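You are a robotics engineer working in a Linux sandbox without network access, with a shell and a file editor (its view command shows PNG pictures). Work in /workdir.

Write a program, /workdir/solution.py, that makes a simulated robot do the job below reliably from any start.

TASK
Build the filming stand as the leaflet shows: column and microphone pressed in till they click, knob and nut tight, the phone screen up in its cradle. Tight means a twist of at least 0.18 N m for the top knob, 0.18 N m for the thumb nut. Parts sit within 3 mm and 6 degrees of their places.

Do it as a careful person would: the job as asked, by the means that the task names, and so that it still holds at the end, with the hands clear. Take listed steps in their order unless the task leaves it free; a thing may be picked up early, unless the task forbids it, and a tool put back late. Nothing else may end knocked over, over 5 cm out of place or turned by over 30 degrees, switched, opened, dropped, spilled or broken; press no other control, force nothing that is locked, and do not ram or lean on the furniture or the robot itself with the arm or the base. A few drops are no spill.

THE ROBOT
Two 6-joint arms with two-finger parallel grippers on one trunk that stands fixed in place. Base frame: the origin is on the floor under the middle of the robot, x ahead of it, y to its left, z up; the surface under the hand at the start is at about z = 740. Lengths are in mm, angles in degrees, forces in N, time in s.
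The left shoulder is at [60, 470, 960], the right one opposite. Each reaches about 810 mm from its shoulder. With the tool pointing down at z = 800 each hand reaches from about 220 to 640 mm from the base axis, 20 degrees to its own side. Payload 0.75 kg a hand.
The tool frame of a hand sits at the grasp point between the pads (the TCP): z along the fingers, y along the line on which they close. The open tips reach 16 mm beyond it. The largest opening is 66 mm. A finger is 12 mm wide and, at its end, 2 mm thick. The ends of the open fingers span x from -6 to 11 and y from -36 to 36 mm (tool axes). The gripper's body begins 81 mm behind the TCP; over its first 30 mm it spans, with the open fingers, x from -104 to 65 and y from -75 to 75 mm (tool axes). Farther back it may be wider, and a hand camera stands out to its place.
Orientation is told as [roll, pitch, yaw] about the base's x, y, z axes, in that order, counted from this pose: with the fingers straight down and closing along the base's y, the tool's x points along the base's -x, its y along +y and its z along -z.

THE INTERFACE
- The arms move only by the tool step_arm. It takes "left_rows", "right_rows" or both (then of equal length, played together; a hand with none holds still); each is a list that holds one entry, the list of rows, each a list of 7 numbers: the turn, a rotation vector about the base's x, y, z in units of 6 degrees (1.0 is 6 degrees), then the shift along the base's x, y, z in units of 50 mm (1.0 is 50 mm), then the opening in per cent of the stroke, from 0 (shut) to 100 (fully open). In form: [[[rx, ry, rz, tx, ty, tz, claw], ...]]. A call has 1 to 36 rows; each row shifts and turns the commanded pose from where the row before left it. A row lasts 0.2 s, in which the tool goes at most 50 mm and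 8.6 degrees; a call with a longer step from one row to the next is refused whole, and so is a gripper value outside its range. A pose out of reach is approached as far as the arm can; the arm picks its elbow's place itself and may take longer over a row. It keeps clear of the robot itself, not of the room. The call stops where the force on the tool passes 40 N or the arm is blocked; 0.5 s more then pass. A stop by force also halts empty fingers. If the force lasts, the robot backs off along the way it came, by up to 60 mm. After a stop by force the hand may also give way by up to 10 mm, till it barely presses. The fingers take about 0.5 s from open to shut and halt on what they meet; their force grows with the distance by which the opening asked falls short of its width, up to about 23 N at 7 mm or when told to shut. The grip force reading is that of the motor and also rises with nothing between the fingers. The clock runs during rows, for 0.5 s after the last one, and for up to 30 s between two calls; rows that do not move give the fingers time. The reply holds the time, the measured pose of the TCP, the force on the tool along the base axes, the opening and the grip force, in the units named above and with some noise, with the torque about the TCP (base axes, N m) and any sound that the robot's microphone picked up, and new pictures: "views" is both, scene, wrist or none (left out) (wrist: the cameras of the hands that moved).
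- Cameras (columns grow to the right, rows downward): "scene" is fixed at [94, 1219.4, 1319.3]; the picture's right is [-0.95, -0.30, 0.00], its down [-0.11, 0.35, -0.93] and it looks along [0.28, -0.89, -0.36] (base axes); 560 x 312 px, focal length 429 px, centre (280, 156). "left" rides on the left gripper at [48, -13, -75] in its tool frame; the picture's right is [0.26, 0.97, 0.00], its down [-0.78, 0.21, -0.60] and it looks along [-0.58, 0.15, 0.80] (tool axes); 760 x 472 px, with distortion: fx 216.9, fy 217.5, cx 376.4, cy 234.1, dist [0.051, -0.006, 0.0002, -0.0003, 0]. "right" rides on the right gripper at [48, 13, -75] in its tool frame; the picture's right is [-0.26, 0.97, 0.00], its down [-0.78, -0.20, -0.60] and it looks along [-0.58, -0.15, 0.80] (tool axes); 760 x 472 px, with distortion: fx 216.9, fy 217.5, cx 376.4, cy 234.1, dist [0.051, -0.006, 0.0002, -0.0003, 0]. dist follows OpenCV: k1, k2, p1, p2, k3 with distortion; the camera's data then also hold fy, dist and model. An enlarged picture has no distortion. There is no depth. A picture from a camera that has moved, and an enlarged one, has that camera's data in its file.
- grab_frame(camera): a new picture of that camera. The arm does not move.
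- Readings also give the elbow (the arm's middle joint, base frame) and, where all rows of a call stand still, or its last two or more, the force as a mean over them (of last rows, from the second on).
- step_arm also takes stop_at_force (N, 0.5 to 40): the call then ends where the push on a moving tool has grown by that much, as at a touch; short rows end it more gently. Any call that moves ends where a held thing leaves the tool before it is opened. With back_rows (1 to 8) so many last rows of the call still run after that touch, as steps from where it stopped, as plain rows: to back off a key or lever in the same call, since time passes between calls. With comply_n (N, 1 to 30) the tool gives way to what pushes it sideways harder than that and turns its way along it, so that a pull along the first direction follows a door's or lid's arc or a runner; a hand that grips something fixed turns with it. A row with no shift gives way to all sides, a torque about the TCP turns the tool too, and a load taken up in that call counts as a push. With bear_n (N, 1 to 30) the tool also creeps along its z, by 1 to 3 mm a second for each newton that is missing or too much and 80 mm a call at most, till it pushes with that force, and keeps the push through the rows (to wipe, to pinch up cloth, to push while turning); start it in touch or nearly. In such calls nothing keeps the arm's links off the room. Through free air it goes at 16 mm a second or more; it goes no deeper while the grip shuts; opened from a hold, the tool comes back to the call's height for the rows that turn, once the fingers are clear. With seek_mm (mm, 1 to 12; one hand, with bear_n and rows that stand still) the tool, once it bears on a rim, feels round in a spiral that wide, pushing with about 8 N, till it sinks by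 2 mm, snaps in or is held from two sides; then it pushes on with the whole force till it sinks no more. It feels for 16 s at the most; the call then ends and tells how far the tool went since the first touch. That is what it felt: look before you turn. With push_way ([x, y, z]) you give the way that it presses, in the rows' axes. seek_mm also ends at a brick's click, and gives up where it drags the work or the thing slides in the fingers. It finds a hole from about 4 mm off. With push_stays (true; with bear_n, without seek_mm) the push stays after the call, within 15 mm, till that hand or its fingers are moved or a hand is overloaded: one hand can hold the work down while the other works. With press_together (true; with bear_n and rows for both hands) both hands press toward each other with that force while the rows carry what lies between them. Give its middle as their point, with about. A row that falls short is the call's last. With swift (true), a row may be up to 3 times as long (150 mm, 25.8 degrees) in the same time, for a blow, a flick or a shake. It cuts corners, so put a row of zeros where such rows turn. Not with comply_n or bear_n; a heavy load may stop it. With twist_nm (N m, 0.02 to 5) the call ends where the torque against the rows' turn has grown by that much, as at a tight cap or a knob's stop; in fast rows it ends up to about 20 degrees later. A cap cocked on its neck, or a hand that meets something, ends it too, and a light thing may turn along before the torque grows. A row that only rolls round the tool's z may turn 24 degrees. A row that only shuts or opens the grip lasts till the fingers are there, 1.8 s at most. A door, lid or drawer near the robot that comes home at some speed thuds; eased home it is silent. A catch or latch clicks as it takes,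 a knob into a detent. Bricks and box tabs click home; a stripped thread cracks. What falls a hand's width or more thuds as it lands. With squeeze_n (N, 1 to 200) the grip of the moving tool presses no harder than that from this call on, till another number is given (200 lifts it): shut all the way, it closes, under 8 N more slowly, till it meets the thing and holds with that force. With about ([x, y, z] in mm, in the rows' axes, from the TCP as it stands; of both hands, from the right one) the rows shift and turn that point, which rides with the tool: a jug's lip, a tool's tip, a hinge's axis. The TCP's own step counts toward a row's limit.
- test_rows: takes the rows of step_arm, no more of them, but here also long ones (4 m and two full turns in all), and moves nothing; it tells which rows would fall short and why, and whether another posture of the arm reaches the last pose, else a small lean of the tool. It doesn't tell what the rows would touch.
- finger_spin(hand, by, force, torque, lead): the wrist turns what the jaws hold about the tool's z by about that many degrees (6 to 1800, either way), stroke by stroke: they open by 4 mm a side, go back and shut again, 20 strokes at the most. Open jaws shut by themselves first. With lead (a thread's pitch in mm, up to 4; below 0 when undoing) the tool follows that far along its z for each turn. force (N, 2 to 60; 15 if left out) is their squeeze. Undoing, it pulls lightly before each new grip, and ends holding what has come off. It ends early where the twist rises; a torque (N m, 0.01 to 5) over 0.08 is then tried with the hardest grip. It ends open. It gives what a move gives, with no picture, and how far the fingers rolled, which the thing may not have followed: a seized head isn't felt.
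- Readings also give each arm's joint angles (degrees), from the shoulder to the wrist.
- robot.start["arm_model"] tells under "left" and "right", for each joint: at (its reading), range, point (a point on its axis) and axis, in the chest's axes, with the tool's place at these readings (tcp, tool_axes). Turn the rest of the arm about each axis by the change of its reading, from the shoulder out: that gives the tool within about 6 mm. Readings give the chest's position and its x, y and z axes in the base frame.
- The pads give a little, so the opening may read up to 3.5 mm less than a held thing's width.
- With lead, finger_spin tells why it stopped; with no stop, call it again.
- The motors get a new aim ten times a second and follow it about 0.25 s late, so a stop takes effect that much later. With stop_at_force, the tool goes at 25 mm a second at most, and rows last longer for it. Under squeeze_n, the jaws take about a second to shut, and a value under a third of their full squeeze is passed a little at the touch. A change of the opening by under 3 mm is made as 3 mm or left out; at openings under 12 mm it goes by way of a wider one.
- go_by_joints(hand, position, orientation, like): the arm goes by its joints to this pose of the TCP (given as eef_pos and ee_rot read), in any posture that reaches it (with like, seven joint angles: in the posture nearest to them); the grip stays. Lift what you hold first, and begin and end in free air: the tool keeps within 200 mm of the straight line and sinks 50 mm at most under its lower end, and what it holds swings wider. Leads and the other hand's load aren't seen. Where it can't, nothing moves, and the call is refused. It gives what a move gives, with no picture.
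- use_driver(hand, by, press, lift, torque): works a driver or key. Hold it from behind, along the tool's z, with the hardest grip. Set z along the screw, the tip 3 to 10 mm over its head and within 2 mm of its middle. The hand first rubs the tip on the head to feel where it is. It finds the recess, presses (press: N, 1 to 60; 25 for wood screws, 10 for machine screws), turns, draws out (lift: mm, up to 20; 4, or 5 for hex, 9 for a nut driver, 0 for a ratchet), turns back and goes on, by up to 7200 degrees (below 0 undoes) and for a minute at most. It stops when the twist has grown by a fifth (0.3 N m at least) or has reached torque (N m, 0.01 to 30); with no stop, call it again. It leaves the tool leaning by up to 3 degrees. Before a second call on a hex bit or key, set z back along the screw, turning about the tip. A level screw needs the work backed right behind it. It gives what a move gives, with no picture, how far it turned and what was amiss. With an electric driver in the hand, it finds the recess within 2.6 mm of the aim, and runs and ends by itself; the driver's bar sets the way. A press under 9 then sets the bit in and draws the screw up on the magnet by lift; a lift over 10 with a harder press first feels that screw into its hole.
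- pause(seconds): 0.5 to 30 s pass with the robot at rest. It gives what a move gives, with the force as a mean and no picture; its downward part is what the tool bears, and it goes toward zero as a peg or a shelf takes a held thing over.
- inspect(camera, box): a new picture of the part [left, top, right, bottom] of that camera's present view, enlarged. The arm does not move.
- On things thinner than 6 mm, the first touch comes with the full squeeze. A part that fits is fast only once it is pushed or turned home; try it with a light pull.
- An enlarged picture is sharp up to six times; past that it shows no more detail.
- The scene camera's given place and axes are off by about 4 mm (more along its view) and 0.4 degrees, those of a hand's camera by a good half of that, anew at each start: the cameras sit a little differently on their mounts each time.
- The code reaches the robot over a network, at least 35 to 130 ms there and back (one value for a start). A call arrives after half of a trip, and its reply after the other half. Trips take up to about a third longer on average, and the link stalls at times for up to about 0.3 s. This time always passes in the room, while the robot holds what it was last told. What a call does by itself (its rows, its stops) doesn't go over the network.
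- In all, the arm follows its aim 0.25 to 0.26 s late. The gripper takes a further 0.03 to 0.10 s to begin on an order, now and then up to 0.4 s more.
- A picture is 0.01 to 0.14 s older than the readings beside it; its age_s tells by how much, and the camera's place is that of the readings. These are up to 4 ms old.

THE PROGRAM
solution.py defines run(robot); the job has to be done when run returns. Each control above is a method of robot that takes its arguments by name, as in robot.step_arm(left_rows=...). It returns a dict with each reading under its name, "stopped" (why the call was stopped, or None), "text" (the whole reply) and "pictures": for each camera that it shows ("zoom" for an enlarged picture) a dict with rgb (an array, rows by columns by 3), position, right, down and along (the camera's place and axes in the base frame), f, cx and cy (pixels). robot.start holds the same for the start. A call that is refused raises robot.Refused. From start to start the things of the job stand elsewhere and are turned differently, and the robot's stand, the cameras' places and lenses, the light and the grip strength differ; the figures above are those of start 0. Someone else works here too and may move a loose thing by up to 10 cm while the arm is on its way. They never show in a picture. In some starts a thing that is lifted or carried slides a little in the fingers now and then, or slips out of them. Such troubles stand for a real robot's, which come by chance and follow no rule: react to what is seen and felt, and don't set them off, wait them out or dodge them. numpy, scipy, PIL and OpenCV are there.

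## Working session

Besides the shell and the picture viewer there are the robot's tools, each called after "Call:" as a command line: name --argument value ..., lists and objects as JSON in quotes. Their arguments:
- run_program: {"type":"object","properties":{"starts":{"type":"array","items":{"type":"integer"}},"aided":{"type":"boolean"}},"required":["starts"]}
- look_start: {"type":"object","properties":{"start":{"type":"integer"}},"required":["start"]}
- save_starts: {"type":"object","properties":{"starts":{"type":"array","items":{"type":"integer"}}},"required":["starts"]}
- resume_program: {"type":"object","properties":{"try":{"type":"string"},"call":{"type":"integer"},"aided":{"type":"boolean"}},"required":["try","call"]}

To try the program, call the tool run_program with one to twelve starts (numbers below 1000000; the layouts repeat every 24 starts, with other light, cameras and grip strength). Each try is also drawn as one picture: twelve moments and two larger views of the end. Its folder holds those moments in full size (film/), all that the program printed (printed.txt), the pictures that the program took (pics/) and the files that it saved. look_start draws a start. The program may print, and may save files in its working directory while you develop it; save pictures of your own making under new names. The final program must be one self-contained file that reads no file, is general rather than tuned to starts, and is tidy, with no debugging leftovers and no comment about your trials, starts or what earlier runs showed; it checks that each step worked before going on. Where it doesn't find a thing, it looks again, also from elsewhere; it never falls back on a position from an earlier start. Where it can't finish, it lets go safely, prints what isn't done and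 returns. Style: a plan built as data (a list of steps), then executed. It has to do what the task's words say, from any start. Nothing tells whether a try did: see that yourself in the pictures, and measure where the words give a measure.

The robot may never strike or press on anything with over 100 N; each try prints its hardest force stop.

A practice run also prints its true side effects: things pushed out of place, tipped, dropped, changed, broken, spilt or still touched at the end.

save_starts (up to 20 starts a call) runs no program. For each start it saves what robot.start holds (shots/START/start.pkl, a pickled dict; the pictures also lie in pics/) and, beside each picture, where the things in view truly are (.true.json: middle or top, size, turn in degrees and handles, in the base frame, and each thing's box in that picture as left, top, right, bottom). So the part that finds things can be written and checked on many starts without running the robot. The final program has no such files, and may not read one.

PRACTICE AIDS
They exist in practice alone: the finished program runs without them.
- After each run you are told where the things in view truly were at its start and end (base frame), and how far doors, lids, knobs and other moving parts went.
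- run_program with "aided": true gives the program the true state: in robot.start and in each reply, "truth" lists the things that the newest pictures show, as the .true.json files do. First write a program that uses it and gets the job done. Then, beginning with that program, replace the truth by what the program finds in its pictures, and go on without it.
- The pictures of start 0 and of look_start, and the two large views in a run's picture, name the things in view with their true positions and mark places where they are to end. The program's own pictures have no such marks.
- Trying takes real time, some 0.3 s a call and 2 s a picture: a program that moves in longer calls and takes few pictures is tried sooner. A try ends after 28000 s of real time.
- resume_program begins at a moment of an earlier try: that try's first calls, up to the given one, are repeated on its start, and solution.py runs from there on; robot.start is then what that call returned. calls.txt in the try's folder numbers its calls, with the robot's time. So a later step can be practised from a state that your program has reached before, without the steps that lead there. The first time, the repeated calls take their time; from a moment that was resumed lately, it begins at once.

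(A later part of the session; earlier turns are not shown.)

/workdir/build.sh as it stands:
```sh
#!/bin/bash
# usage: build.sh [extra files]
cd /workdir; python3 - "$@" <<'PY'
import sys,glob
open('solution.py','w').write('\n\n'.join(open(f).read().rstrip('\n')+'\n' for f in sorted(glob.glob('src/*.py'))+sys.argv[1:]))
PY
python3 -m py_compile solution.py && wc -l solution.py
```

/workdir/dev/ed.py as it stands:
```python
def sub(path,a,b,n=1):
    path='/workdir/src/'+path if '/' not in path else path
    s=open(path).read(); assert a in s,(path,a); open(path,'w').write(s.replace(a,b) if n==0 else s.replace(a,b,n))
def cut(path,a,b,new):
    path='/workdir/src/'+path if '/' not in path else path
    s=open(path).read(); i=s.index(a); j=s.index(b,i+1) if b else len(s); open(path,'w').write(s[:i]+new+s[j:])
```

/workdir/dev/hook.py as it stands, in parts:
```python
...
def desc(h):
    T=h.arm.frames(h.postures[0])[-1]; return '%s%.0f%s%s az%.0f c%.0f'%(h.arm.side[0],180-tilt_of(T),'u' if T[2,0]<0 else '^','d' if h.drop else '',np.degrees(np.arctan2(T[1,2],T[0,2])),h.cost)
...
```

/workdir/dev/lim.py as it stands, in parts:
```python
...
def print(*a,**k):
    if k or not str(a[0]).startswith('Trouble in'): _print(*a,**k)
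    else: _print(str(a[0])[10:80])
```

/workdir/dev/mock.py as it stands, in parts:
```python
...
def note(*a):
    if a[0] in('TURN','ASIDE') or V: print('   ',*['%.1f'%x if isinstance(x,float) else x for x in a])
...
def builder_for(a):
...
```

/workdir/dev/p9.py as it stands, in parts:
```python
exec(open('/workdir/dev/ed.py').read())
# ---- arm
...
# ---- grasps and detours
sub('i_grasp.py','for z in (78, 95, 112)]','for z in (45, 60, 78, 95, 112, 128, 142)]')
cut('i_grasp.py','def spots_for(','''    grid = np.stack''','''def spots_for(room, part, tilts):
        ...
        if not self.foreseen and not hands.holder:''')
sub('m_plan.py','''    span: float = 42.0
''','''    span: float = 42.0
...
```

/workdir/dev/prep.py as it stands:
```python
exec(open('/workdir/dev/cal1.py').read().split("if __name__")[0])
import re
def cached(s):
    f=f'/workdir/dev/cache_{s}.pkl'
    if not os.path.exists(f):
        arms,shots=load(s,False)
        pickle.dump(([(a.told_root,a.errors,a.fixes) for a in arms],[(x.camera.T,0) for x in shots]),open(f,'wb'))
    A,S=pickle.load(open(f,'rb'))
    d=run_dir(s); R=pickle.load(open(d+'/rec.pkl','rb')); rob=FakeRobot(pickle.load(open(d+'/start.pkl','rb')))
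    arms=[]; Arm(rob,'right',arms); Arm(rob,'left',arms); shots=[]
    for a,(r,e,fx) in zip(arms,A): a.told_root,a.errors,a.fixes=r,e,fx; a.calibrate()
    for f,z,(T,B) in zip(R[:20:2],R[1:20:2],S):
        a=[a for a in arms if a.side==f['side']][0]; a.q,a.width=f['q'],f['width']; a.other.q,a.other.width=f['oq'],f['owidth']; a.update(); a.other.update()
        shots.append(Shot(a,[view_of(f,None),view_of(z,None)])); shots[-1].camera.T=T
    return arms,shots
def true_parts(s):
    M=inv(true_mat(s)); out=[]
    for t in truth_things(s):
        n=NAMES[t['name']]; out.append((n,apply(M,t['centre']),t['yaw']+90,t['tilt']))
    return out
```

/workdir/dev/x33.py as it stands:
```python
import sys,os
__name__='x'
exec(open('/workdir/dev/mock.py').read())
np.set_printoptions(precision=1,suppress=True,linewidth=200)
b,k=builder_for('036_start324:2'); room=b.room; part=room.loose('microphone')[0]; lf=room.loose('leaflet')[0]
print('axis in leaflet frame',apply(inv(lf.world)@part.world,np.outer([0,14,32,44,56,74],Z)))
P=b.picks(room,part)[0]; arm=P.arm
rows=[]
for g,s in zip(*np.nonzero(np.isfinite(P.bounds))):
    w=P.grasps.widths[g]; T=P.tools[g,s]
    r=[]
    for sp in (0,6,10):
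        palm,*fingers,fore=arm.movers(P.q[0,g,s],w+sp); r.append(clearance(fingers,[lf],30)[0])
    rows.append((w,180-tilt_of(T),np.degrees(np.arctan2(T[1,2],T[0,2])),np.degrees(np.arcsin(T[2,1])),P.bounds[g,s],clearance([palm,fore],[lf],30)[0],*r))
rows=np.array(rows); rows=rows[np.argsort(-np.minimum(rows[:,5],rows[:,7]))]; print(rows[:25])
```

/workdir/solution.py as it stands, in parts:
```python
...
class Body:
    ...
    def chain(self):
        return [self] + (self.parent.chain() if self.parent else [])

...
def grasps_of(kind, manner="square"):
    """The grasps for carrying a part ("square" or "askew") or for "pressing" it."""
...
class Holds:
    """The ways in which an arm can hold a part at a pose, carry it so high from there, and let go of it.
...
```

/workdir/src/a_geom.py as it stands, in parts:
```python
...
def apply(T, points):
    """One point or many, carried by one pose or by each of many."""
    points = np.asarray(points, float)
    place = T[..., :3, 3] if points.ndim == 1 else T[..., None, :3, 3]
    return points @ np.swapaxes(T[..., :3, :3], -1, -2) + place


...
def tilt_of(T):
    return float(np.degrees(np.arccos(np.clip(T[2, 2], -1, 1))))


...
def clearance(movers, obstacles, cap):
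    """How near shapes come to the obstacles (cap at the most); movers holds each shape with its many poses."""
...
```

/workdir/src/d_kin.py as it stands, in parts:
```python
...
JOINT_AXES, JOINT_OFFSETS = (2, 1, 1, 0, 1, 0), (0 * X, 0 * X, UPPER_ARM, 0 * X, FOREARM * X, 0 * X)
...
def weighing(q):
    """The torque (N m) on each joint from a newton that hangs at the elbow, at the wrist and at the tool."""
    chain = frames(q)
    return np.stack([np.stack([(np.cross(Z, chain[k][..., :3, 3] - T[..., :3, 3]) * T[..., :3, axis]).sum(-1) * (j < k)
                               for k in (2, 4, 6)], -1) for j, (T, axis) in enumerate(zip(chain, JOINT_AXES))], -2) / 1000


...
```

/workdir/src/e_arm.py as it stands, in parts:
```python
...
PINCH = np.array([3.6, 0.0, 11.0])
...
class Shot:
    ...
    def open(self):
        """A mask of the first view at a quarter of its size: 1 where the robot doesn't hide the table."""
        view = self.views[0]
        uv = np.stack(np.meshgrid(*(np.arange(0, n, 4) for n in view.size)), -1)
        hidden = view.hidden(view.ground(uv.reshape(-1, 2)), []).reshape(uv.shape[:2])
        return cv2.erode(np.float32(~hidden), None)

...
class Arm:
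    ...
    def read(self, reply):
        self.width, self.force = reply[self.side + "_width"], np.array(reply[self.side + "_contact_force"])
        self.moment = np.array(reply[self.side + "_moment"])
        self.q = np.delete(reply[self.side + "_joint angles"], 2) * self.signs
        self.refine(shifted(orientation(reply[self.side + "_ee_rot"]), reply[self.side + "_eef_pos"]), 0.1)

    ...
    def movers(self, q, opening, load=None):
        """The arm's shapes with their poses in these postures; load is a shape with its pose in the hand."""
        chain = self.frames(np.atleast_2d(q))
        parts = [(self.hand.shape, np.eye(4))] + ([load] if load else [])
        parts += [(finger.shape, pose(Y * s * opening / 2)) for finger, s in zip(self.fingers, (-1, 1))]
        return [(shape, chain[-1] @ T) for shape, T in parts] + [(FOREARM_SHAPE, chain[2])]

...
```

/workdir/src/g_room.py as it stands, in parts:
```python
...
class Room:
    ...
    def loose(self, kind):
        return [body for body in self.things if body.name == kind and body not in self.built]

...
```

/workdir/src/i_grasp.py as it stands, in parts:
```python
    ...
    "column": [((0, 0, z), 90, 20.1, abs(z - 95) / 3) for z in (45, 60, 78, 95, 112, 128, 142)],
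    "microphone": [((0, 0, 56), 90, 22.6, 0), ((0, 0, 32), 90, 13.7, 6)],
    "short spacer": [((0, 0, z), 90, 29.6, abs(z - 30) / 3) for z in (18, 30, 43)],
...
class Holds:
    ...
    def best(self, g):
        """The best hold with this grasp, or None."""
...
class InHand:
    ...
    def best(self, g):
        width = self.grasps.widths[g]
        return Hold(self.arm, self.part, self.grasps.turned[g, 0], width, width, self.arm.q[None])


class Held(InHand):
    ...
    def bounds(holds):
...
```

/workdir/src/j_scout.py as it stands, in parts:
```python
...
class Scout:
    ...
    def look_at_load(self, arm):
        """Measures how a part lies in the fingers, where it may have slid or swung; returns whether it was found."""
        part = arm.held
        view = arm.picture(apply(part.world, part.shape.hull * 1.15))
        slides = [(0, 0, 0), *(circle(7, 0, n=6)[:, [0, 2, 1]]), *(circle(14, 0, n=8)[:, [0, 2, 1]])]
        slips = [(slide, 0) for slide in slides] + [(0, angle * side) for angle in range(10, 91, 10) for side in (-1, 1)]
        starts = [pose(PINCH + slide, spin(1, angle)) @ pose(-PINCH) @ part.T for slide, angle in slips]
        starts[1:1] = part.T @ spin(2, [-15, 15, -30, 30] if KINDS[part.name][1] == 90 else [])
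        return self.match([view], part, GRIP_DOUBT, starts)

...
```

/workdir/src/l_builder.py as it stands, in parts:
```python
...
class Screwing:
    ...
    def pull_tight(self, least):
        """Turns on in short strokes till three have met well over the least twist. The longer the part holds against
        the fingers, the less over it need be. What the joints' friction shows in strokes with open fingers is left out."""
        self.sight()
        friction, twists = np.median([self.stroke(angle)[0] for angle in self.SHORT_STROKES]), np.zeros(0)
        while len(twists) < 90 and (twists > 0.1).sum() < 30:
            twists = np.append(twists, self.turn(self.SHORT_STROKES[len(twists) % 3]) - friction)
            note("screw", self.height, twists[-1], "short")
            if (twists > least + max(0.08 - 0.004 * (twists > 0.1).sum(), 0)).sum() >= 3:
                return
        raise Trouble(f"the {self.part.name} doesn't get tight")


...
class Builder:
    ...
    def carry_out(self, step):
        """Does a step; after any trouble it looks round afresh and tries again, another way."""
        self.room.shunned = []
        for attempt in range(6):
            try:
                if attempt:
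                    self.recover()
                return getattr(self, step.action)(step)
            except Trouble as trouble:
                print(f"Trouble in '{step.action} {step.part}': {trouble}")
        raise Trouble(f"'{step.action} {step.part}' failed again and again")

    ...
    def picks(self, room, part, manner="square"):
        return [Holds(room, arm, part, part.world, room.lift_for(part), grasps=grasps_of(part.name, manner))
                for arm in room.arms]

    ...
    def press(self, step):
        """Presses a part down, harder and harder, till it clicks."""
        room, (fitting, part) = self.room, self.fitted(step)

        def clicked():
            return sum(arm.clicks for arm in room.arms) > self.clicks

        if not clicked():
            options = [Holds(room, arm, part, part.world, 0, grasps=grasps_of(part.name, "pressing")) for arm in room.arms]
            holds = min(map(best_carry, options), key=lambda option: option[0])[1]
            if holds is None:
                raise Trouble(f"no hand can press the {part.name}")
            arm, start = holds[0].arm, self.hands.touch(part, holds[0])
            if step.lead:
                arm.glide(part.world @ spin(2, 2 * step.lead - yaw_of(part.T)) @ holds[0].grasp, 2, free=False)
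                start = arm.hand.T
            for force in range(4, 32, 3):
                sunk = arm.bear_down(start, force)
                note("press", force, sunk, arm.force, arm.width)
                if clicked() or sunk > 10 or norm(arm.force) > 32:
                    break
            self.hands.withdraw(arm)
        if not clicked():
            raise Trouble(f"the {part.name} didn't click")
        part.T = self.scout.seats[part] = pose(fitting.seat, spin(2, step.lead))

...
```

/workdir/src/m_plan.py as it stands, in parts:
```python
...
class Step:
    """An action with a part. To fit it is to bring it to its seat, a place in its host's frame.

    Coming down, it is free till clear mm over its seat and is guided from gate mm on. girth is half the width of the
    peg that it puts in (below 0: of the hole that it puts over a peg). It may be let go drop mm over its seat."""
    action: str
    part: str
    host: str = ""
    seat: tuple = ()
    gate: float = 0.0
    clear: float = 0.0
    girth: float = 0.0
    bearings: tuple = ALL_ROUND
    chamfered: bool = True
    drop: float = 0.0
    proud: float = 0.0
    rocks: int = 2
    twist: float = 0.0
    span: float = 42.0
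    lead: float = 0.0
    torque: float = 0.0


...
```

```bash
cd /workdir && cat >> dev/x33.py <<'E'
rows=rows[np.abs(rows[:,3])<25]; print(rows[:40])
room.things.remove(lf); P2=b.picks(room,part)[0]
for g in np.argsort(P2.costs)[:40]:
    h=P2.best(g)
    if h is None: break
    palm,*fingers,fore=arm.movers(h.postures,h.opening)
    print(desc(h),h.width,h.opening,'palm',clearance([palm,fore],[lf],30),'fingers',clearance(fingers,[lf],30))
E
OMP_NUM_THREADS=1 python3 dev/x33.py | tail -80
```

```text
 [ 13.7  52.1  78.4 -51.8  19.2  30.   10.2   8.4   7.2]
 [ 22.6  44.7  43.4 -41.9  22.5  24.8  10.5   8.3   6.8]
 [ 22.6  44.7  43.4  41.9   7.5  26.3  10.5   8.3   6.8]
 [ 13.7  52.7  84.6  51.8  17.4  30.   10.1   8.2   7. ]]
[[ 22.6  26.8  28.7 -22.    0.   10.6   8.9   6.3   4.4]
 [ 13.7  22.   63.7 -22.    3.6   8.6   8.7   5.9   4.1]
 [ 13.7  22.7  50.6 -22.    2.3  16.    8.6   5.9   4. ]
 [ 13.7  24.4  38.8 -22.    0.8  20.8   8.6   5.8   4. ]
 [ 13.7  26.8  28.7 -22.    1.3  21.    8.1   5.4   3.6]
 [ 13.7  22.7  50.6  22.    0.   10.9   8.    5.2   3.4]
 [ 22.6  29.9  20.3 -22.    3.9  16.9   7.5   4.8   3.2]
 [ 13.7  29.9  20.3 -22.    8.4  27.8   7.2   4.5   2.9]
 [ 13.7  24.4  38.8  22.    0.   18.4   7.2   4.5   2.7]
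 [ 22.6  24.4  38.8 -22.    1.    4.2   9.8   7.    5.2]
 [ 13.7  33.4  13.5 -22.   18.6  30.    6.4   4.    2.2]
 [ 13.7  26.8  28.7  22.    1.7  25.6   6.5   3.8   1.9]
 [ 22.6  33.4  13.5 -22.   12.7  21.6   6.    3.6   1.8]
 [ 22.6  26.8  28.7  22.    0.1   6.4   6.1   3.4   2.1]
 [ 13.7  22.   63.7  22.    0.    3.2   8.6   5.9   4.1]
 [ 13.7  29.9  20.3  22.    9.3  30.    5.7   3.    1.7]
 [ 13.7  33.4  13.5  22.   19.3  30.    4.9   2.7   1. ]
 [ 22.6  29.9  20.3  22.    4.6  13.2   4.6   2.7   0.9]
 [ 13.7  45.4  -0.9 -22.   13.2  30.    3.8   1.9   0.1]
 [ 22.6  33.4  13.5  22.   13.5  19.6   4.1   1.3   0.4]
 [ 13.7  22.4  76.9 -22.    6.3   1.3   8.8   6.    4.2]
 [ 13.7  13.2  40.1 -12.1   0.1   5.4   3.6   1.2  -0.7]
 [ 13.7  12.1  62.5 -12.1   3.6   1.2   4.1   1.6  -0.3]
 [ 13.7  49.7  -4.3 -22.    4.9  30.    3.2   1.2  -0.6]
 [ 13.7  23.6   3.9 -12.1   0.   24.1   3.2   0.9  -1. ]
 [ 13.7  28.   -1.7 -12.1   0.1  30.    3.1   0.9  -1. ]
 [ 13.7  45.4  -0.9  22.   11.6  30.    2.7   0.9  -0.9]
 [ 13.7  15.9  23.2 -12.1   0.    9.5   3.3   0.8  -1.1]
 [ 13.7  13.2  40.1  12.1   0.1   2.8   2.5   0.8  -1.1]
 [ 13.7  19.5  11.7 -12.1   0.   17.    2.9   0.5  -0.9]
 [ 13.7  32.5  -5.8 -12.1   1.   30.    2.7   0.3  -1.2]
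 [ 13.7  49.7  -4.3  22.    7.5  30.    2.4   0.2  -1.6]
 [ 13.7  15.9  23.2  12.1   0.   10.3   3.    0.2  -1.4]
 [ 13.7  37.2  -9.  -12.1   1.6  30.    2.4   0.1  -1.5]
 [ 13.7  23.6   3.9  12.1   0.   24.3   1.8   0.   -1.5]
 [ 13.7  28.   -1.7  12.1   0.1  25.2   1.4  -0.1  -2. ]
 [ 22.6  45.4  -0.9 -22.   16.   30.    2.2  -0.3  -1.5]
 [ 13.7  19.5  11.7  12.1   0.   17.5   2.4  -0.3  -1.1]
 [ 13.7  41.9 -11.6 -12.1   1.   30.    2.1  -0.4  -1.9]
 [ 13.7  54.1  -7.4  22.   10.4  30.    1.9  -0.4  -2.2]]
r30u az-23 c1 22.6 42.6 palm [ 7.8 10.4 11.6  7.8  7.9 11.1 11.  18.7] fingers [-14.6 -11.3  -8.1 -14.6 -13.  -11.2  -8.2  -4.4]
r25^ az-22 c1 22.6 42.6 palm [ 5.9 15.6 25.4  5.9 10.5 15.9 24.6 29.9] fingers [-16.  -12.3  -9.2 -16.  -14.  -12.5  -9.5  -5.3]
r25u az-22 c1 22.6 42.6 palm [ 1.8  9.9 10.5  1.8  6.5 10.1 10.1 13.5] fingers [-14.6 -11.8  -7.8 -14.6 -12.9 -11.7  -8.6  -5. ]
r35u az-23 c1 22.6 42.6 palm [ 9.2  9.1 18.4  9.2  8.9  9.8 19.3 30. ] fingers [-15.  -11.2  -7.8 -15.  -12.8 -11.6  -8.6  -4.3]
r40u az-24 c1 22.6 42.6 palm [10.2 20.  29.8 10.2 15.6 21.6 30.  30. ] fingers [-15.5 -11.4  -8.  -15.5 -13.3 -11.8  -8.2  -4.5]
r45u az-24 c2 22.6 42.6 palm [21.2 30.  30.  21.2 26.7 30.  30.  30. ] fingers [-15.5 -11.7  -8.2 -15.5 -13.7 -11.6  -8.3  -4.3]
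r20^ az-21 c3 22.6 42.6 palm [-0.7  9.1 18.9 -0.7  3.8  8.9 17.2 28. ] fingers [-16.8 -13.1  -8.8 -16.8 -15.1 -13.1 -10.2  -6.2]
r20u az-21 c3 22.6 42.6 palm [-4.6  5.2 10.2 -4.6 -0.1  5.  10.1 12.7] fingers [-14.4 -11.4  -8.  -14.4 -13.6 -11.6  -9.1  -5.3]
r50u az-25 c5 22.6 42.6 palm [26.3 30.  30.  26.3 30.  30.  30.  30. ] fingers [-15.6 -11.9  -8.7 -15.6 -14.  -11.9  -8.6  -4.7]
r15^ az-19 c10 22.6 42.6 palm [-7.8  2.  11.8 -7.8 -3.6  1.3  9.1 19.4] fingers [-16.6 -13.7  -9.6 -16.6 -15.6 -14.3 -10.8  -6.5]
r15u az-19 c10 22.6 42.6 palm [-11.4  -1.6   8.2 -11.4  -7.1  -2.3   5.6  12.7] fingers [-15.1 -11.5  -8.3 -15.1 -13.4 -11.7  -9.1  -5.3]
r30^ az-23 c16 22.6 42.6 palm [11.3 21.1 28.7 11.3 16.2 21.8 28.1 30. ] fingers [-15.6 -11.6  -8.  -15.6 -13.6 -11.7  -8.6  -4.3]
r15^ az-19 c10 13.7 33.7 palm [11.5 21.2 28.7 11.5 15.7 20.5 28.4 29. ] fingers [-10.4  -6.6  -2.9 -10.4  -8.1  -6.4  -3.2   0. ]
r15u az-19 c10 13.7 33.7 palm [ 6.9  7.3  9.9  6.9  7.4  7.4 10.1 12.4] fingers [-8.4 -5.5 -2.1 -8.4 -7.4 -5.6 -3.1  1. ]
r20u az-21 c12 13.7 33.7 palm [ 7.7  7.6 11.1  7.7  7.6  7.6 11.1 11. ] fingers [-8.5 -5.6 -1.4 -8.5 -6.9 -5.6 -2.2  1.1]
r20^ az-21 c12 13.7 33.7 palm [18.6 26.9 27.  18.6 23.  26.9 26.9 30. ] fingers [-9.5 -6.1 -2.  -9.5 -8.1 -6.3 -3.5  1.3]
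r11^ az-15 c12 13.7 33.7 palm [ 4.  13.8 23.6  4.   8.  12.6 20.  29.7] fingers [-11.1  -6.5  -3.2 -11.1  -8.9  -7.   -4.2  -0.1]
r11u az-15 c12 13.7 33.7 palm [ 0.7  9.3  9.5  0.7  4.7  9.3  9.8 11.1] fingers [-8.9 -5.7 -2.3 -8.9 -7.5 -5.8 -3.1  0.5]
r25u az-22 c15 13.7 33.7 palm [ 8.2  8.8 14.   8.2  8.8  8.7 13.2 24.6] fingers [-8.6 -5.4 -1.6 -8.6 -6.7 -5.3 -2.   1.7]
r16^ az23 c23 22.6 32.6 palm [-3.5  6.2  9.9 -3.5  0.6  5.3 13.  17.6] fingers [-2.4 -1.1 -0.2 -2.4 -0.5  1.   4.   8.1]
r16u az23 c23 22.6 32.6 palm [-8.9  0.9 10.6 -8.9 -4.8 -0.1  7.6 17.7] fingers [-4.6 -2.2 -0.8 -4.6 -3.3 -0.5  3.1  7.5]
r30u az-23 c17 13.7 33.7 palm [ 6.4 16.2 26.   6.4 11.3 16.9 26.  30. ] fingers [-8.3 -5.2 -1.3 -8.3 -6.7 -5.  -1.9  1.3]
r13^ az40 c24 22.6 42.6 palm [-10.6  -0.9   8.9 -10.6  -6.8  -2.3   4.9  14.4] fingers [-6.  -5.  -4.2 -6.  -4.3 -2.6  0.4  4.2]
r13u az40 c25 22.6 42.6 palm [-16.4  -6.6   3.1 -16.4 -12.5  -8.1  -0.9   8.6] fingers [-8.4 -6.1 -4.  -8.4 -6.2 -4.3 -0.7  3.7]
r35u az-23 c19 13.7 33.7 palm [18.1 27.9 30.  18.1 23.2 29.1 30.  30. ] fingers [-8.6 -5.3 -1.3 -8.6 -6.5 -4.9 -2.2  2.4]
r25^ az-22 c19 13.7 33.7 palm [25.  25.3 30.  25.  25.2 25.1 30.  30. ] fingers [-8.7 -5.6 -2.2 -8.7 -7.5 -5.8 -2.5  1.7]
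r40u az-24 c20 13.7 33.7 palm [29.5 30.  30.  29.5 30.  30.  30.  30. ] fingers [-8.8 -5.3 -1.4 -8.8 -6.6 -4.8 -2.   3.9]
r6^ az-5 c24 13.7 33.7 palm [-3.7  6.1 15.9 -3.7  0.1  4.3 11.3 20.4] fingers [-12.4  -6.9  -3.7 -12.4 -10.3  -7.7  -5.   -0.8]
r6u az-5 c24 13.7 33.7 palm [-6.7  3.   9.5 -6.7 -3.   1.3  8.2 12.8] fingers [-9.6 -6.6 -2.9 -9.6 -8.3 -6.7 -4.  -0.3]
r45u az-24 c30 13.7 33.7 palm [30. 30. 30. 30. 30. 30. 30. 30.] fingers [-9.1 -5.3 -1.5 -9.1 -6.9 -4.8 -1.2  5.4]
r12^ az63 c34 13.7 23.7 palm [ 1.2  6.5 13.4  1.2  4.8  9.  12.2 17.2] fingers [-0.3  0.3  2.9 -0.3  1.1  3.1  6.  10.5]
r12u az63 c34 13.7 23.7 palm [-4.9  4.9 14.6 -4.9 -1.3  2.9  9.6 18.4] fingers [-0.6  1.1  3.5 -0.6  0.8  3.3  6.8 11.1]
r12^ az63 c42 22.6 42.6 palm [-18.   -8.2   1.5 -18.  -14.4 -10.3  -3.5   5.3] fingers [-5.4 -4.6 -3.8 -5.4 -3.9 -1.9  1.1  5. ]
r12u az63 c43 22.6 42.6 palm [-24.1 -14.4  -4.6 -24.1 -20.5 -16.4  -9.6  -0.8] fingers [-8.5 -6.4 -4.2 -8.5 -6.  -4.4 -0.8  3.7]
r50u az-25 c72 13.7 33.7 palm [30. 30. 30. 30. 30. 30. 30. 30.] fingers [-9.2 -5.4 -1.9 -9.2 -7.6 -6.2 -3.1  0.1]
r35^ az-23 c99 22.6 42.6 palm [16.2 26.  28.3 16.2 21.3 26.5 29.2 30. ] fingers [-15.4 -11.9  -8.4 -15.4 -13.9 -11.5  -8.4  -5. ]
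```

```bash
cd /workdir && python3 - <<'E'
exec(open('/workdir/dev/ed.py').read())
sub('i_grasp.py','''((0, 0, 32), 90, 13.7, 6)],''','''((0, 0, 32), 90, 13.7, 6), ((0, 0, 21), 90, 13.7, 40)],''',1)
E
./build.sh; export OMP_NUM_THREADS=1; (TO=4 SHOW=microphone python3 dev/mock.py 036_start324:2 &  TO=4 SHOW=microphone python3 dev/mock.py 032_start12:2; wait)
```

```text
2673 solution.py
== 032_start12:2
    microphone [ 191. -256.   -1.] r23^ az30 c74 | r16^ az-140 c3 [ 0. -0. 56.] via [ 127. -480.   -1.] 5s
    microphone [ 127. -480.   -1.] r13^ az-50 c22 | r75u az100 c0 [ 0.  0. 56.]  0s
    sim 94 s, 59 calls, cpu 6 s
== 036_start324:2
Trouble in 'fit microphone': no hand can bring the microphone to its place
    STOCK
Trouble in 'fit microphone': no hand can bring the microphone to its place
    STOCK
Trouble in 'fit microphone': no hand can bring the microphone to its place
    STOCK
Trouble in 'fit microphone': no hand can bring the microphone to its place
    STOCK
Trouble in 'fit microphone': no hand can bring the microphone to its place
    STOCK
Trouble in 'fit microphone': no hand can bring the microphone to its place
    GAVE UP 'fit microphone' failed again and again
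    sim 0 s, 0 calls, cpu 45 s
```

```bash
cd /workdir && cat > dev/x33.py <<'E'
import sys,os
__name__='x'
exec(open('/workdir/dev/mock.py').read())
np.set_printoptions(precision=1,suppress=True,linewidth=200)
b,k=builder_for('036_start324:2'); room=b.room; part=room.loose('microphone')[0]; lf=room.loose('leaflet')[0]
P=b.picks(room,part)[0]; arm=P.arm
rows=[]
for g,s in zip(*np.nonzero(np.isfinite(P.bounds))):
    w=P.grasps.widths[g]; T=P.tools[g,s]
    r=[]
    for sp in (0,10):
        palm,*fingers,fore=arm.movers(P.q[0,g,s],w+sp); r+=[clearance(fingers,[lf],30)[0],clearance(fingers,[room.table],30)[0]]
    rows.append((apply(P.grasps.turned[g,s],PINCH)[2],180-tilt_of(T),np.degrees(np.arctan2(T[1,2],T[0,2])),np.degrees(np.arcsin(T[2,1])),P.bounds[g,s],clearance([palm,fore],P.obstacles,30)[0],*r))
rows=np.array(rows); rows=rows[np.argsort(-rows[:,5:].min(1))]; print('z lean az roll bound palm leaf0 tab0 leaf10 tab10'); print(rows[:40])
E
OMP_NUM_THREADS=1 python3 dev/x33.py
```

```text
z lean az roll bound palm leaf0 tab0 leaf10 tab10
[[ 32.   12.1  62.5 -12.1   3.6   1.2   4.1   1.9  -0.3   0.8]
 [ 32.   13.2  40.1 -12.1   0.1   5.4   3.6   1.5  -0.7   0.4]
 [ 32.   19.5  11.7 -12.1   0.   17.    2.9   0.8  -0.9  -0.2]
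 [ 21.   12.1  62.5  12.1   1.    3.9   2.8   0.9  -0.9  -0.2]
 [ 21.   15.9  23.2  12.1   0.   19.1   2.8   0.1  -0.9  -0.9]
 [ 32.   23.6   3.9 -12.1   0.   22.7   3.2   0.5  -1.   -0.5]
 [ 32.   28.   -1.7 -12.1   0.1  10.5   3.1   0.3  -1.   -0.7]
 [ 32.   19.5  11.7  12.1   0.   17.5   2.4   0.8  -1.1  -0.2]
 [ 32.   15.9  23.2 -12.1   0.    9.5   3.3   1.1  -1.1   0.1]
 [ 32.   13.2  40.1  12.1   0.1   2.8   2.5   1.5  -1.1   0.4]
 [ 21.   13.2  40.1 -12.1   0.   10.6   2.4   0.5  -1.2  -0.6]
 [ 21.   15.9  23.2 -12.1   0.   18.4   2.7   0.1  -1.2  -0.9]
 [ 21.   19.5  11.7  12.1   0.   26.2   2.5  -0.2  -1.1  -1.3]
 [ 21.   19.5  11.7 -12.1   0.   24.4   2.9  -0.2  -1.1  -1.3]
 [ 21.   13.2  40.1  12.1   0.   11.6   2.8   0.5  -1.3  -0.6]
 [ 32.   22.   63.7  22.    0.    3.2   8.6   0.5   4.1  -1.3]
 [ 32.   22.   63.7 -22.    3.6   8.6   8.7   0.5   4.1  -1.3]
 [ 32.   15.9  23.2  12.1   0.   10.3   3.    1.1  -1.4   0.1]
 [ 56.   24.4  38.8 -22.    1.    4.2   9.8   0.4   5.2  -1.5]
 [ 56.   24.4  38.8  22.    0.   -0.8   7.    0.4   2.9  -1.5]
 [ 21.   23.6   3.9 -12.1   0.   13.4   2.7  -0.5  -0.9  -1.5]
 [ 21.   23.6   3.9  12.1   0.   24.6   2.1  -0.5  -1.4  -1.5]
 [ 32.   23.6   3.9  12.1   0.   24.3   1.8   0.5  -1.5  -0.5]
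 [ 21.   12.9  85.5 -12.1   7.6   2.4   2.8   0.5  -1.6  -0.5]
 [ 32.   22.4  76.9 -22.    6.3   1.3   8.8   0.3   4.2  -1.6]
 [ 32.   22.7  50.6 -22.    2.3  16.    8.6   0.2   4.   -1.7]
 [ 32.   22.7  50.6  22.    0.   10.9   8.    0.2   3.4  -1.7]
 [ 21.   28.   -1.7 -12.1   0.3   1.8   2.8  -0.7  -1.3  -1.8]
 [ 21.   28.   -1.7  12.1   0.3  25.2   1.8  -0.7  -1.6  -1.8]
 [ 21.   12.1  62.5 -12.1   0.9   4.2   2.7   0.9  -1.8  -0.2]
 [ 56.   26.8  28.7 -22.    0.   10.6   8.9   0.1   4.4  -1.8]
 [ 56.   26.8  28.7  22.    0.1   6.4   6.1   0.1   2.1  -1.8]
 [ 21.   32.5  -5.8  12.1   1.3  20.5   1.5  -0.9  -1.8  -1.9]
 [ 32.   28.   -1.7  12.1   0.1  25.2   1.4   0.3  -2.   -0.7]
 [ 56.   29.9  20.3  22.    4.6  13.2   4.6  -0.2   0.9  -2. ]
 [ 56.   29.9  20.3 -22.    3.9  16.9   7.5  -0.2   3.2  -2. ]
 [ 32.   24.4  38.8 -22.    0.8  17.2   8.6  -0.2   4.   -2. ]
 [ 32.   24.4  38.8  22.    0.   17.2   7.2  -0.2   2.7  -2. ]
 [ 21.   37.2  -9.   12.1   1.5  11.4   1.1  -1.   -2.   -2.1]
 [ 21.   41.9 -11.6  12.1   0.6   7.1   0.8  -1.1  -2.2  -2.1]]
```

```bash
cd /workdir && python3 - <<'E'
exec(open('/workdir/dev/ed.py').read())
sub('i_grasp.py','''((0, 0, 32), 90, 13.7, 6), ((0, 0, 21), 90, 13.7, 40)],''','''((0, 0, 32), 90, 13.7, 6),
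                   ((0, -4, 56), 90, 22.6, 50), ((0, -3, 32), 90, 13.7, 60)],''',1)
E
./build.sh; export OMP_NUM_THREADS=1; (TO=4 SHOW=microphone python3 dev/mock.py 036_start324:2 &  TO=4 SHOW=microphone python3 dev/mock.py 032_start12:2; wait)
```

```text
2674 solution.py
== 032_start12:2
    microphone [ 191. -256.   -1.] r29^ az69 c61 | r80u az-10 c7 [-3. -2. 56.]  2s
    sim 72 s, 42 calls, cpu 4 s
== 036_start324:2
    microphone [ 192. -256.   -0.] r27^ az29 c36 | r26^ az130 c4 [-4. -1. 56.] via [ 127. -480.   -1.] 8s
    microphone [ 127. -480.   -1.] r13^ az-50 c22 | r75u az100 c0 [ 0.  0. 56.]  0s
    sim 94 s, 59 calls, cpu 10 s
```

```bash
cd /workdir && export OMP_NUM_THREADS=1 SHOW=yoke,boom,cradle,phone; A=""; for s in 0 1 2 3 4 5 6 7 8 9 10 13; do A="$A 031_start$s"; done; B="036_start23 036_start324 036_start323"; for s in 14 15 16 17 18 19 20 21 22; do B="$B 032_start$s"; done; (python3 dev/mock.py $A > /tmp/ma.txt 2>&1 & python3 dev/mock.py $B > /tmp/mb.txt 2>&1; wait); cat /tmp/ma.txt /tmp/mb.txt | tr -s ' ' | grep -v TURN | cut -c1-130
```

```text
Still running in the background as job /tmp/bash_jobs.1000/72878ce49f5e (pid 15667).
```

```bash
cat /tmp/bash_jobs.1000/72878ce49f5e/stdout | sed -E 's/\[[^]]*\]//; s/ +/ /g' | awk '/^==/{printf "\n%s: ",$2; next} {printf "%s;",$0}' | sed -E 's/\.//g; s/az-?[0-9]+ //g; s/ [0-9]s;/;/g' | cut -c1-600
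```

```text
031_start0:  yoke l25^ c6 | l25^ c5 [0 0 9] via [ 61 560 -6]; yoke l45u c9 | l45u c9 [ 0 40 9]; boom l5^ c0 | l5^ c0 [0 0 9] via [ -5 261 -0]; boom l45^ c23 | l45^ c2 [-40 0 9]; lamp r42u c0 | r40u c1 [-0 0 38] via [-120 120 0]; cradle l25^ c17 | l25^ c16 [0 0 8]; phone r35u c0 | r35u c9 [-0 0 8]; sim 1740 s, 999 calls, cpu 42 s;
031_start1:  ASIDE long spacer 40 inf ; yoke l35^ c6 | l35^ c8 [ 0 40 9] via [-45 8 12]; yoke r35u c13 | r35u c0 [ -0 -58 9]; boom l6^ c3 | l5^ c15 [0 0 9] via [-43 210 -0]; boom r35^ c9 | r35^ c0 [-20 0 9]; cradle l1u c3 | l0u c2 [0 0 8] via [-120 160 0]; cradle r5^ c4 | r5^ c3 [0 0 8]; phone r5^ c0 | r5^ c13 [0 0 6]; sim 1495 s, 935 calls, cpu 43 s;
031_start2:  yoke l35u c10 | l35u c5 [-0 0 9]; boom l35u c9 | l35u c1 [0 0 9]; lamp r45^ c0 | r45^ c9 [ 0 0 38] via [-120 120 0]; cradle l15u c11 | l15u c8 [0 0 8]; phone r35^ c0 | r35^ c9 [-0 0 8]; sim 1521 s, 890 calls, cpu 40 s;
031_start3:  ASIDE long spacer 40 inf ; yoke l45u c9 | l45u c1 [0 0 9]; boom l45u c12 | l45u c4 [-40 0 9]; cradle l25^ c15 | l25^ c13 [0 0 8]; phone r5^ c0 | r5^ c13 [0 0 6]; sim 1490 s, 888 calls, cpu 44 s;
031_start4:  ASIDE weight 95 938 ; yoke l45u c10 | l45u c0 [ 0 40 9]; boom l25u c4 | l25u c6 [0 0 9] via [-76 174 -0]; boom r35^ c10 | r35^ c0 [-20 0 9]; cradle l25^ c13 | l25^ c13 [ 0 -14 8]; phone r5^ c0 | r5^ c28 [0 0 6]; sim 1593 s, 974 calls, cpu 50 s;
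031_start5:  column r36u c24 | r38u c3 [ 0 0 60] via [ -54 -107 27]; yoke l35^ c101 | l35^ c16 [ 0 20 9]; boom l35u c8 | l35u c2 [-20 0 9]; lamp r25u c0 | r25u c4 [-0 0 38] via [ -30 -120 0]; weight r26^ c5 | r25^ c5 [0 0 9] via [-73 -55 12] 21s; weight l60u c7 | l60u c16 [0 0 9] 12s; weight r25^ c5 | r25^ c5 [ 0 -0 9] via [-73 -55 12] 13s; nut r41u c0 | r40u c15 [-0 0 13] via [ -30 -120 0]; cradle l15^ c8 | l15^ c8 [0 0 8]; phone r45u c0 | r45u c10 [0 0 8]; sim 1734 s, 962 calls, cpu 90 s;
031_start6:  ASIDE long spacer 114 inf ; yoke l45u c8 | l45u c1 [0 0 9]; boom l15u c10 | l15u c3 [0 0 9] via [ 5 261 -0]; boom l45^ c26 | l45^ c0 [-20 0 9]; cradle l15^ c14 | l15^ c11 [0 0 8]; phone r26u c0 | r25u c7 [-0 0 8]; sim 1591 s, 906 calls, cpu 44 s;
031_start7:  ASIDE short spacer 104 inf ; yoke l26^ c4 | l25^ c0 [-25 96 9] via [-17 48 12]; yoke r35u c19 | r35u c0 [ -0 -58 9]; long spacer l20u c4 | l20u c4 [ 0 0 38] via [-120 200 0]; boom l25^ c14 | l25^ c6 [0 0 9] via [-76 174 -0]; boom r35u c9 | r35u c0 [-20 0 9]; cradle l45u c22 | l45u c29 [ 0 14 8]; phone r15u c0 | r15u c4 [0 0 9]; sim 1691 s, 1015 calls, cpu 38 s;
031_start8:  ASIDE long spacer 64 inf ; yoke l45u c18 | l45u c1 [ 0 40 9]; boom l5^ c0 | l5^ c0 [0 0 9] via [ 25 261 -0]; boom l45^ c23 | l45^ c0 [-40 0 9]; lamp r40^ c0 | r40^ c1 [ 0 0 38] via [-120 120 0]; cradle l25^ c14 | l25^ c13 [0 0 8]; phone r34u c0 | r35u c9 [-0 0 8]; sim 1731 s, 998 calls, cpu 44 s;
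031_start9:  yoke l45u c10 | l45u c1 [0 0 9]; boom l35u c12 | l35u c1 [0 0 9]; cradle l15u c9 | l15u c8 [0 0 8]; phone r35^ c0 | r35^ c9 [-0 0 8]; sim 1465 s, 871 calls, cpu 38 s;
031_start10:  ASIDE long spacer 218 inf ; yoke l25^ c31 | l25^ c10 [ 0 40 9]; boom l35u c25 | l35u c17 [-20 0 9]; lamp r20u c0 | r20u c7 [ 0 0 38] via [ -30 -120 0]; cradle l15^ c9 | l15^ c8 [0 0 8]; phone r25u c0 | r25u c7 [-0 0 8]; sim 1592 s, 907 calls, cpu 38 s;
031_start13:  short spacer l70u c40 | l70ud c44 [ 0 0 30]; yoke l25^ c37 | l25^ c10 [0 0 9] via [ 88 553 -6]; yoke l35u c8 | l35u c0 [-25 96 9]; boom l15u c6 | l15u c6 [0 0 9] via [-53 55 12]; boom l55^ c9 | l55^ c5 [-40 0 9]; lamp r46^ c2 | r45^ c14 [ 0 0 38] via [-120 120 0]; weight r26^ c5 | r25^ c5 [0 0 9] via [-73 -55 12] 13s; weight l60u c12 | l60ud c34 [0 0 9] 11s; weight r26^ c5 | r25^ c5 [0 0 9] via [-73 -55 12]; nut r33^ c4 | r30^ c1 [-0 0 10] via [-73 -55 12]; cradle l41^ c9 | l45^ c18 [ 0 14 8]; phone r45u c0 | r45u c16 [0 0 8]; sim 2183 s, 1222 calls, cpu 70 s;
036_start23:  yoke l35^ c18 | l35^ c8 [0 0 9] via [-45 8 12]; yoke r35u c13 | r35u c18 [ -0 -58 9]; boom l25u c7 | l25u c6 [0 0 9] via [-76 174 -0]; boom r35^ c11 | r35^ c0 [-40 0 9]; cradle l48^ c9 | l45^ c18 [0 0 8]; phone r35u c0 | r35u c9 [-0 0 8]; sim 1731 s, 980 calls, cpu 37 s;
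036_start324:  microphone r27^ c36 | r26^ c4 [-4 -1 56] via [ 127 -480 -1]; yoke l12u c1 | l15u c2 [0 0 9] via [ 95 546 -6]; yoke l35u c8 | l35u c5 [-0 0 9]; boom l35u c14 | l35u c2 [0 0 9]; cradle l15u c13 | l15u c8 [0 0 8]; phone r5^ c0 | r5^ c16 [ 0 -14 6]; sim 1507 s, 905 calls, cpu 46 s;
036_start323:  ASIDE short spacer 40 inf ; ASIDE long spacer 400 inf ; yoke l35^ c21 | l35^ c15 [-25 96 9]; boom l25u c19 | l25u c6 [-40 0 9] via [-43 170 -0]; boom r35^ c9 | r35^ c0 [-20 0 9]; cradle l45^ c54 | l45^ c18 [0 0 8]; phone r5u c0 | r5u c13 [-0 0 6]; sim 1560 s, 920 calls, cpu 56 s;
032_start14:  yoke l25^ c12 | l25^ c7 [0 0 9] via [-30 131 0]; yoke r35u c8 | r35u c6 [-0 0 9]; boom l5^ c6 | l5^ c15 [0 0 9] via [-43 210 -0]; boom r35^ c9 | r35^ c0 [-20 0 9]; cradle l5u c4 | l5u c4 [0 0 8] via [-120 160 0]; cradle r5^ c4 | r5^ c3 [0 0 8]; phone r5^ c0 | r5^ c13 [0 0 6]; sim 1486 s, 920 calls, cpu 39 s;
032_start15:  column r20^ c8 | r22^ c5 [ 0 -0 95] via [-54 82 27]; yoke l45u c9 | l45u c1 [0 0 9]; boom l35u c9 | l35u c5 [0 0 9]; lamp r25u c0 | r25u c4 [-0 0 38] via [ -30 -120 0]; weight r25^ c5 | r25^ c5 [0 0 9] via [-73 -55 12] 25s; weight l60u c7 | l60u c15 [0 0 9] 13s; weight r50u c8 | r50u c9 [0 0 9] via [-45 -55 12] 13s; cradle l15u c10 | l15u c8 [0 0 8]; phone r45u c0 | r45u c10 [0 0 8]; sim 1647 s, 946 calls, cpu 86 s;
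032_start16:  yoke l35u c8 | l35u c8 [-0 0 9] via [ 5 546 -6]; yoke l45u c9 | l45u c0 [ 0 40 9]; boom l35u c9 | l35u c20 [20 0 9] via [-43 170 -0]; boom r45^ c30 | r45^ c0 [-20 0 9]; weight r50u c7 | r50u c0 [0 0 9] 12s; weight r20u c19 | r20u c4 [ 0 -0 9] via [ 120 -280 0] 13s; cradle l25^ c16 | l25^ c13 [ -0 -14 8]; phone r5^ c0 | r5^ c16 [0 0 6]; sim 1509 s, 917 calls, cpu 60 s;
032_start17:  microphone r26u c2 | r37u c0 [ 0 0 56] via [ 114 -484 -1]; short spacer l30u c5 | l30u c0 [ 0 0 30] via [-94 129 15]; yoke l35u c8 | l35u c5 [-0 0 9]; boom l35u c12 | l35u c0 [20 0 9]; lamp r45^ c0 | r45^ c8 [ 0 0 38] via [-120 120 0]; cradle l15^ c12 | l15^ c8 [-0 0 8]; phone r35u c0 | r35u c9 [-0 0 8]; sim 1567 s, 924 calls, cpu 40 s;
032_start18:  short spacer l20u c1 | l20u c1 [ 0 0 30] via [-120 200 0]; yoke l25^ c8 | l25^ c5 [-25 96 9] via [-16 535 -6]; yoke l35u c8 | l35u c24 [-25 -96 9] via [-30 30 12]; yoke r25u c5 | r25u c0 [-25 -96 9]; boom l5^ c35 | l5^ c4 [-60 0 9] via [-73 170 -0]; boom r45^ c29 | r45^ c0 [-20 0 9]; cradle l5u c2 | l5u c4 [0 0 8] via [-120 160 0]; cradle r35u c20 | r35u c17 [-0 0 8]; phone r26^ c0 | r25^ c7 [0 0 8]; sim 1763 s, 1034 calls, cpu 38 s;
032_start19:  ASIDE short spacer 145 916 ; yoke l45^ c38 | l45^ c0 [ 0 40 9]; boom l5^ c0 | l5^ c0 [0 0 9] via [ -5 261 -0]; boom l45^ c23 | l45^ c0 [-40 0 9]; lamp r40^ c0 | r40^ c1 [ 0 0 38] via [-120 120 0]; cradle l25^ c19 | l25^ c13 [0 0 8]; phone r35^ c0 | r35^ c9 [-0 0 8]; sim 1746 s, 999 calls, cpu 39 s;
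032_start20:  yoke l12u c1 | l15u c2 [0 0 9] via [ 91 560 -6]; yoke l35u c8 | l35u c5 [-0 0 9]; boom l35u c10 | l35u c1 [0 0 9]; lamp r45^ c0 | r45^ c7 [ 0 0 38] via [-120 120 0]; cradle l15u c11 | l15u c8 [-0 0 8]; phone r35u c0 | r35u c9 [-0 0 8]; sim 1539 s, 907 calls, cpu 36 s;
032_start21:  ASIDE long spacer 40 inf ; yoke l45^ c22 | l45^ c0 [ 0 20 9]; boom l35^ c10 | l35^ c9 [20 0 9] via [-43 170 -0]; boom r35^ c9 | r35^ c0 [-20 0 9]; cradle l35u c19 | l35u c17 [0 0 8]; phone r1^ c0 | r0^ c9 [0 0 6]; sim 1452 s, 903 calls, cpu 40 s;
032_start22:  column r37^ c129 | r37^ c15 [-4 -2 60] via [-143 -450 10]; yoke l45^ c41 | l45^ c1 [ 0 40 9]; boom l5^ c1 | l5^ c0 [0 0 9] via [ 30 260 -0]; boom l45^ c23 | l45^ c1 [-40 0 9]; lamp r46^ c1 | r45^ c1 [ 0 0 38] via [-120 120 0]; weight r56u c33 | r55ud c30 [ 0 0 11]; cradle l25^ c17 | l25^ c14 [0 0 8]; phone r35^ c0 | r35^ c9 [-0 0 8]; sim 1781 s, 1001 calls, cpu 44 s;
```

```bash
cd /workdir && grep -l Traceback runs/0[23]*/log.txt | tail -20; grep -h -A30 Traceback runs/03*/log.txt | grep -E "Error" | sort | uniq -c; grep -n "note(\|desc(" src/*.py | cut -c1-150; awk 'length>120{print FILENAME":"FNR": "length}' src/*.py; python3 -m pyflakes solution.py 2>&1 | head -20
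```

```text
runs/021_start4/log.txt
runs/021_start5/log.txt
runs/021_start9/log.txt
runs/023_start4/log.txt
runs/026_start13/log.txt
runs/027_start13/log.txt
runs/027_start4/log.txt
src/e_arm.py:278:            note("  try", miss, self.q - q, np.sign(run_up), q.round())
src/e_arm.py:312:        note("stroke", torque, self.force, gap(tools[-1], self.hand.T).round(1), self.other.force, self.width)
src/k_fitting.py:76:        note("dipped", self.miss, gate)
src/k_fitting.py:78:        note("drawn", self.miss)
src/k_fitting.py:103:                note("enter", attempt, way, "sank", step.gate - self.height, self.miss)
src/k_fitting.py:106:                    note("enter", attempt, "rock", "sank", step.gate - self.height, self.miss)
src/k_fitting.py:121:            note("slide", stride, level, self.miss)
src/l_builder.py:159:        note("drift", self.place_by_readings() - self.origin)
src/l_builder.py:183:            note("screw", self.height, torques[-1] - np.median(torques))
src/l_builder.py:192:            note("screw", self.height, twists[-1], "short")
src/l_builder.py:270:                        note("ASIDE", part.name, before, after, holds and holds[1].part.place)
src/l_builder.py:339:        note("GAUGE", step.part, miss)
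src/l_builder.py:403:                note("press", force, sunk, arm.force, arm.width)
src/l_builder.py:437:        note("TURN", desc(hold), twist, desc(brace), apply(brace.grasp, PINCH), part.T[2, 3] - fitting.seat[2])
src/l_builder.py:448:        note("GAUGE", miss)
src/d_kin.py:37: 122
src/j_scout.py:125: 121
src/l_builder.py:187: 123
src/l_builder.py:393: 123
python3.13: No module named pyflakes
```

```bash
cd /workdir && python3 - <<'E'
exec(open('/workdir/dev/ed.py').read())
sub('d_kin.py','''    return np.stack([np.stack([(np.cross(Z, chain[k][..., :3, 3] - T[..., :3, 3]) * T[..., :3, axis]).sum(-1) * (j < k)
                               for k in (2, 4, 6)], -1) for j, (T, axis) in enumerate(zip(chain, JOINT_AXES))], -2) / 1000
''','''    levers = [[(np.cross(Z, chain[k][..., :3, 3] - T[..., :3, 3]) * T[..., :3, axis]).sum(-1) * (j < k)
               for k in (2, 4, 6)] for j, (T, axis) in enumerate(zip(chain, JOINT_AXES))]
    return np.moveaxis(np.array(levers), (0, 1), (-2, -1)) / 1000
''')
sub('j_scout.py','''        slips = [(slide, 0) for slide in slides] + [(0, angle * side) for angle in range(10, 91, 10) for side in (-1, 1)]
''','''        slips = [(slide, 0) for slide in slides]
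        slips += [(0, angle * side) for angle in range(10, 91, 10) for side in (-1, 1)]
''')
sub('l_builder.py','''        """Turns on in short strokes till three have met well over the least twist. The longer the part holds against
        the fingers, the less over it need be. What the joints' friction shows in strokes with open fingers is left out."""
''','''        """Turns on in short strokes till three have met well over the least twist. The longer the part holds against
        the fingers, the less over it need be. The joints' friction, measured with open fingers, is left out."""
''')
sub('l_builder.py','''            options = [Holds(room, arm, part, part.world, 0, grasps=grasps_of(part.name, "pressing")) for arm in room.arms]
''','''            grasps = grasps_of(part.name, "pressing")
            options = [Holds(room, arm, part, part.world, 0, grasps=grasps) for arm in room.arms]
''')
cut('m_plan.py','    """An action with a part.','    action: str','''    """An action with a part: to fit it (to bring it to its seat, a place in its host's frame), press or tighten it.

    clear, gate: coming down, it is free till so many mm over its seat, and is guided from so many on;
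    girth: half the width of the peg that it puts in (below 0: of the hole that it puts over a peg);
    bearings: the ways in which it may lean to get in, which is tried first unless the mouth is chamfered;
    drop: from so high it may be let fall; rocks: so often it is rocked free where it sticks;
    proud: so far over its seat it stays till it is pressed or screwed home; twist: the turn that starts its thread;
    span: how far around the seat the cameras look;
    lead: it is pressed home so many degrees turned within its play, which screwing on it turns back;
    torque: the least twist (N m) that counts as tight."""
''')
sub('l_builder.py','''            except Trouble as trouble:
                print(f"Trouble in''','''            except (Trouble, ValueError) as trouble:
                print(f"Trouble in''')
E
cat > final.sh <<'E'
#!/bin/bash
# builds the clean solution.py: the sources without their logging lines
cd /workdir; ./build.sh >/dev/null; sed -i -E '/^ *note\(/d' solution.py; python3 -m py_compile solution.py && wc -l solution.py; grep -n "note(\|desc(\|open(" solution.py
E
chmod +x final.sh; ./final.sh; python3 - <<'E'
import ast,re,collections
src=open('/workdir/solution.py').read(); t=ast.parse(src)
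defs=[]
for n in ast.walk(t):
    if isinstance(n,(ast.FunctionDef,ast.ClassDef)): defs.append(n.name)
    if isinstance(n,ast.Name) and isinstance(n.ctx,ast.Store): defs.append(n.id)
    if isinstance(n,ast.Attribute) and isinstance(n.ctx,ast.Store): defs.append(n.attr)
    if isinstance(n,ast.alias): defs.append(n.asname or n.name)
loads=collections.Counter([n.id for n in ast.walk(t) if isinstance(n,ast.Name) and isinstance(n.ctx,ast.Load)]+[n.attr for n in ast.walk(t) if isinstance(n,ast.Attribute) and isinstance(n.ctx,ast.Load)])
print(sorted({d for d in defs if not loads[d]}))
# unused locals / args
for f in ast.walk(t):
    if isinstance(f,ast.FunctionDef):
        st={n.id for n in ast.walk(f) if isinstance(n,ast.Name) and isinstance(n.ctx,ast.Store)}|{a.arg for a in f.args.args}
        ld={n.id for n in ast.walk(f) if isinstance(n,ast.Name) and isinstance(n.ctx,ast.Load)}
        u=st-ld-{'_','self'}
        if u: print(f.name,u)
E
```

```text
2668 solution.py
792:    def open(self):
['MAT_OUTLINE', 'press', 'tighten']
```

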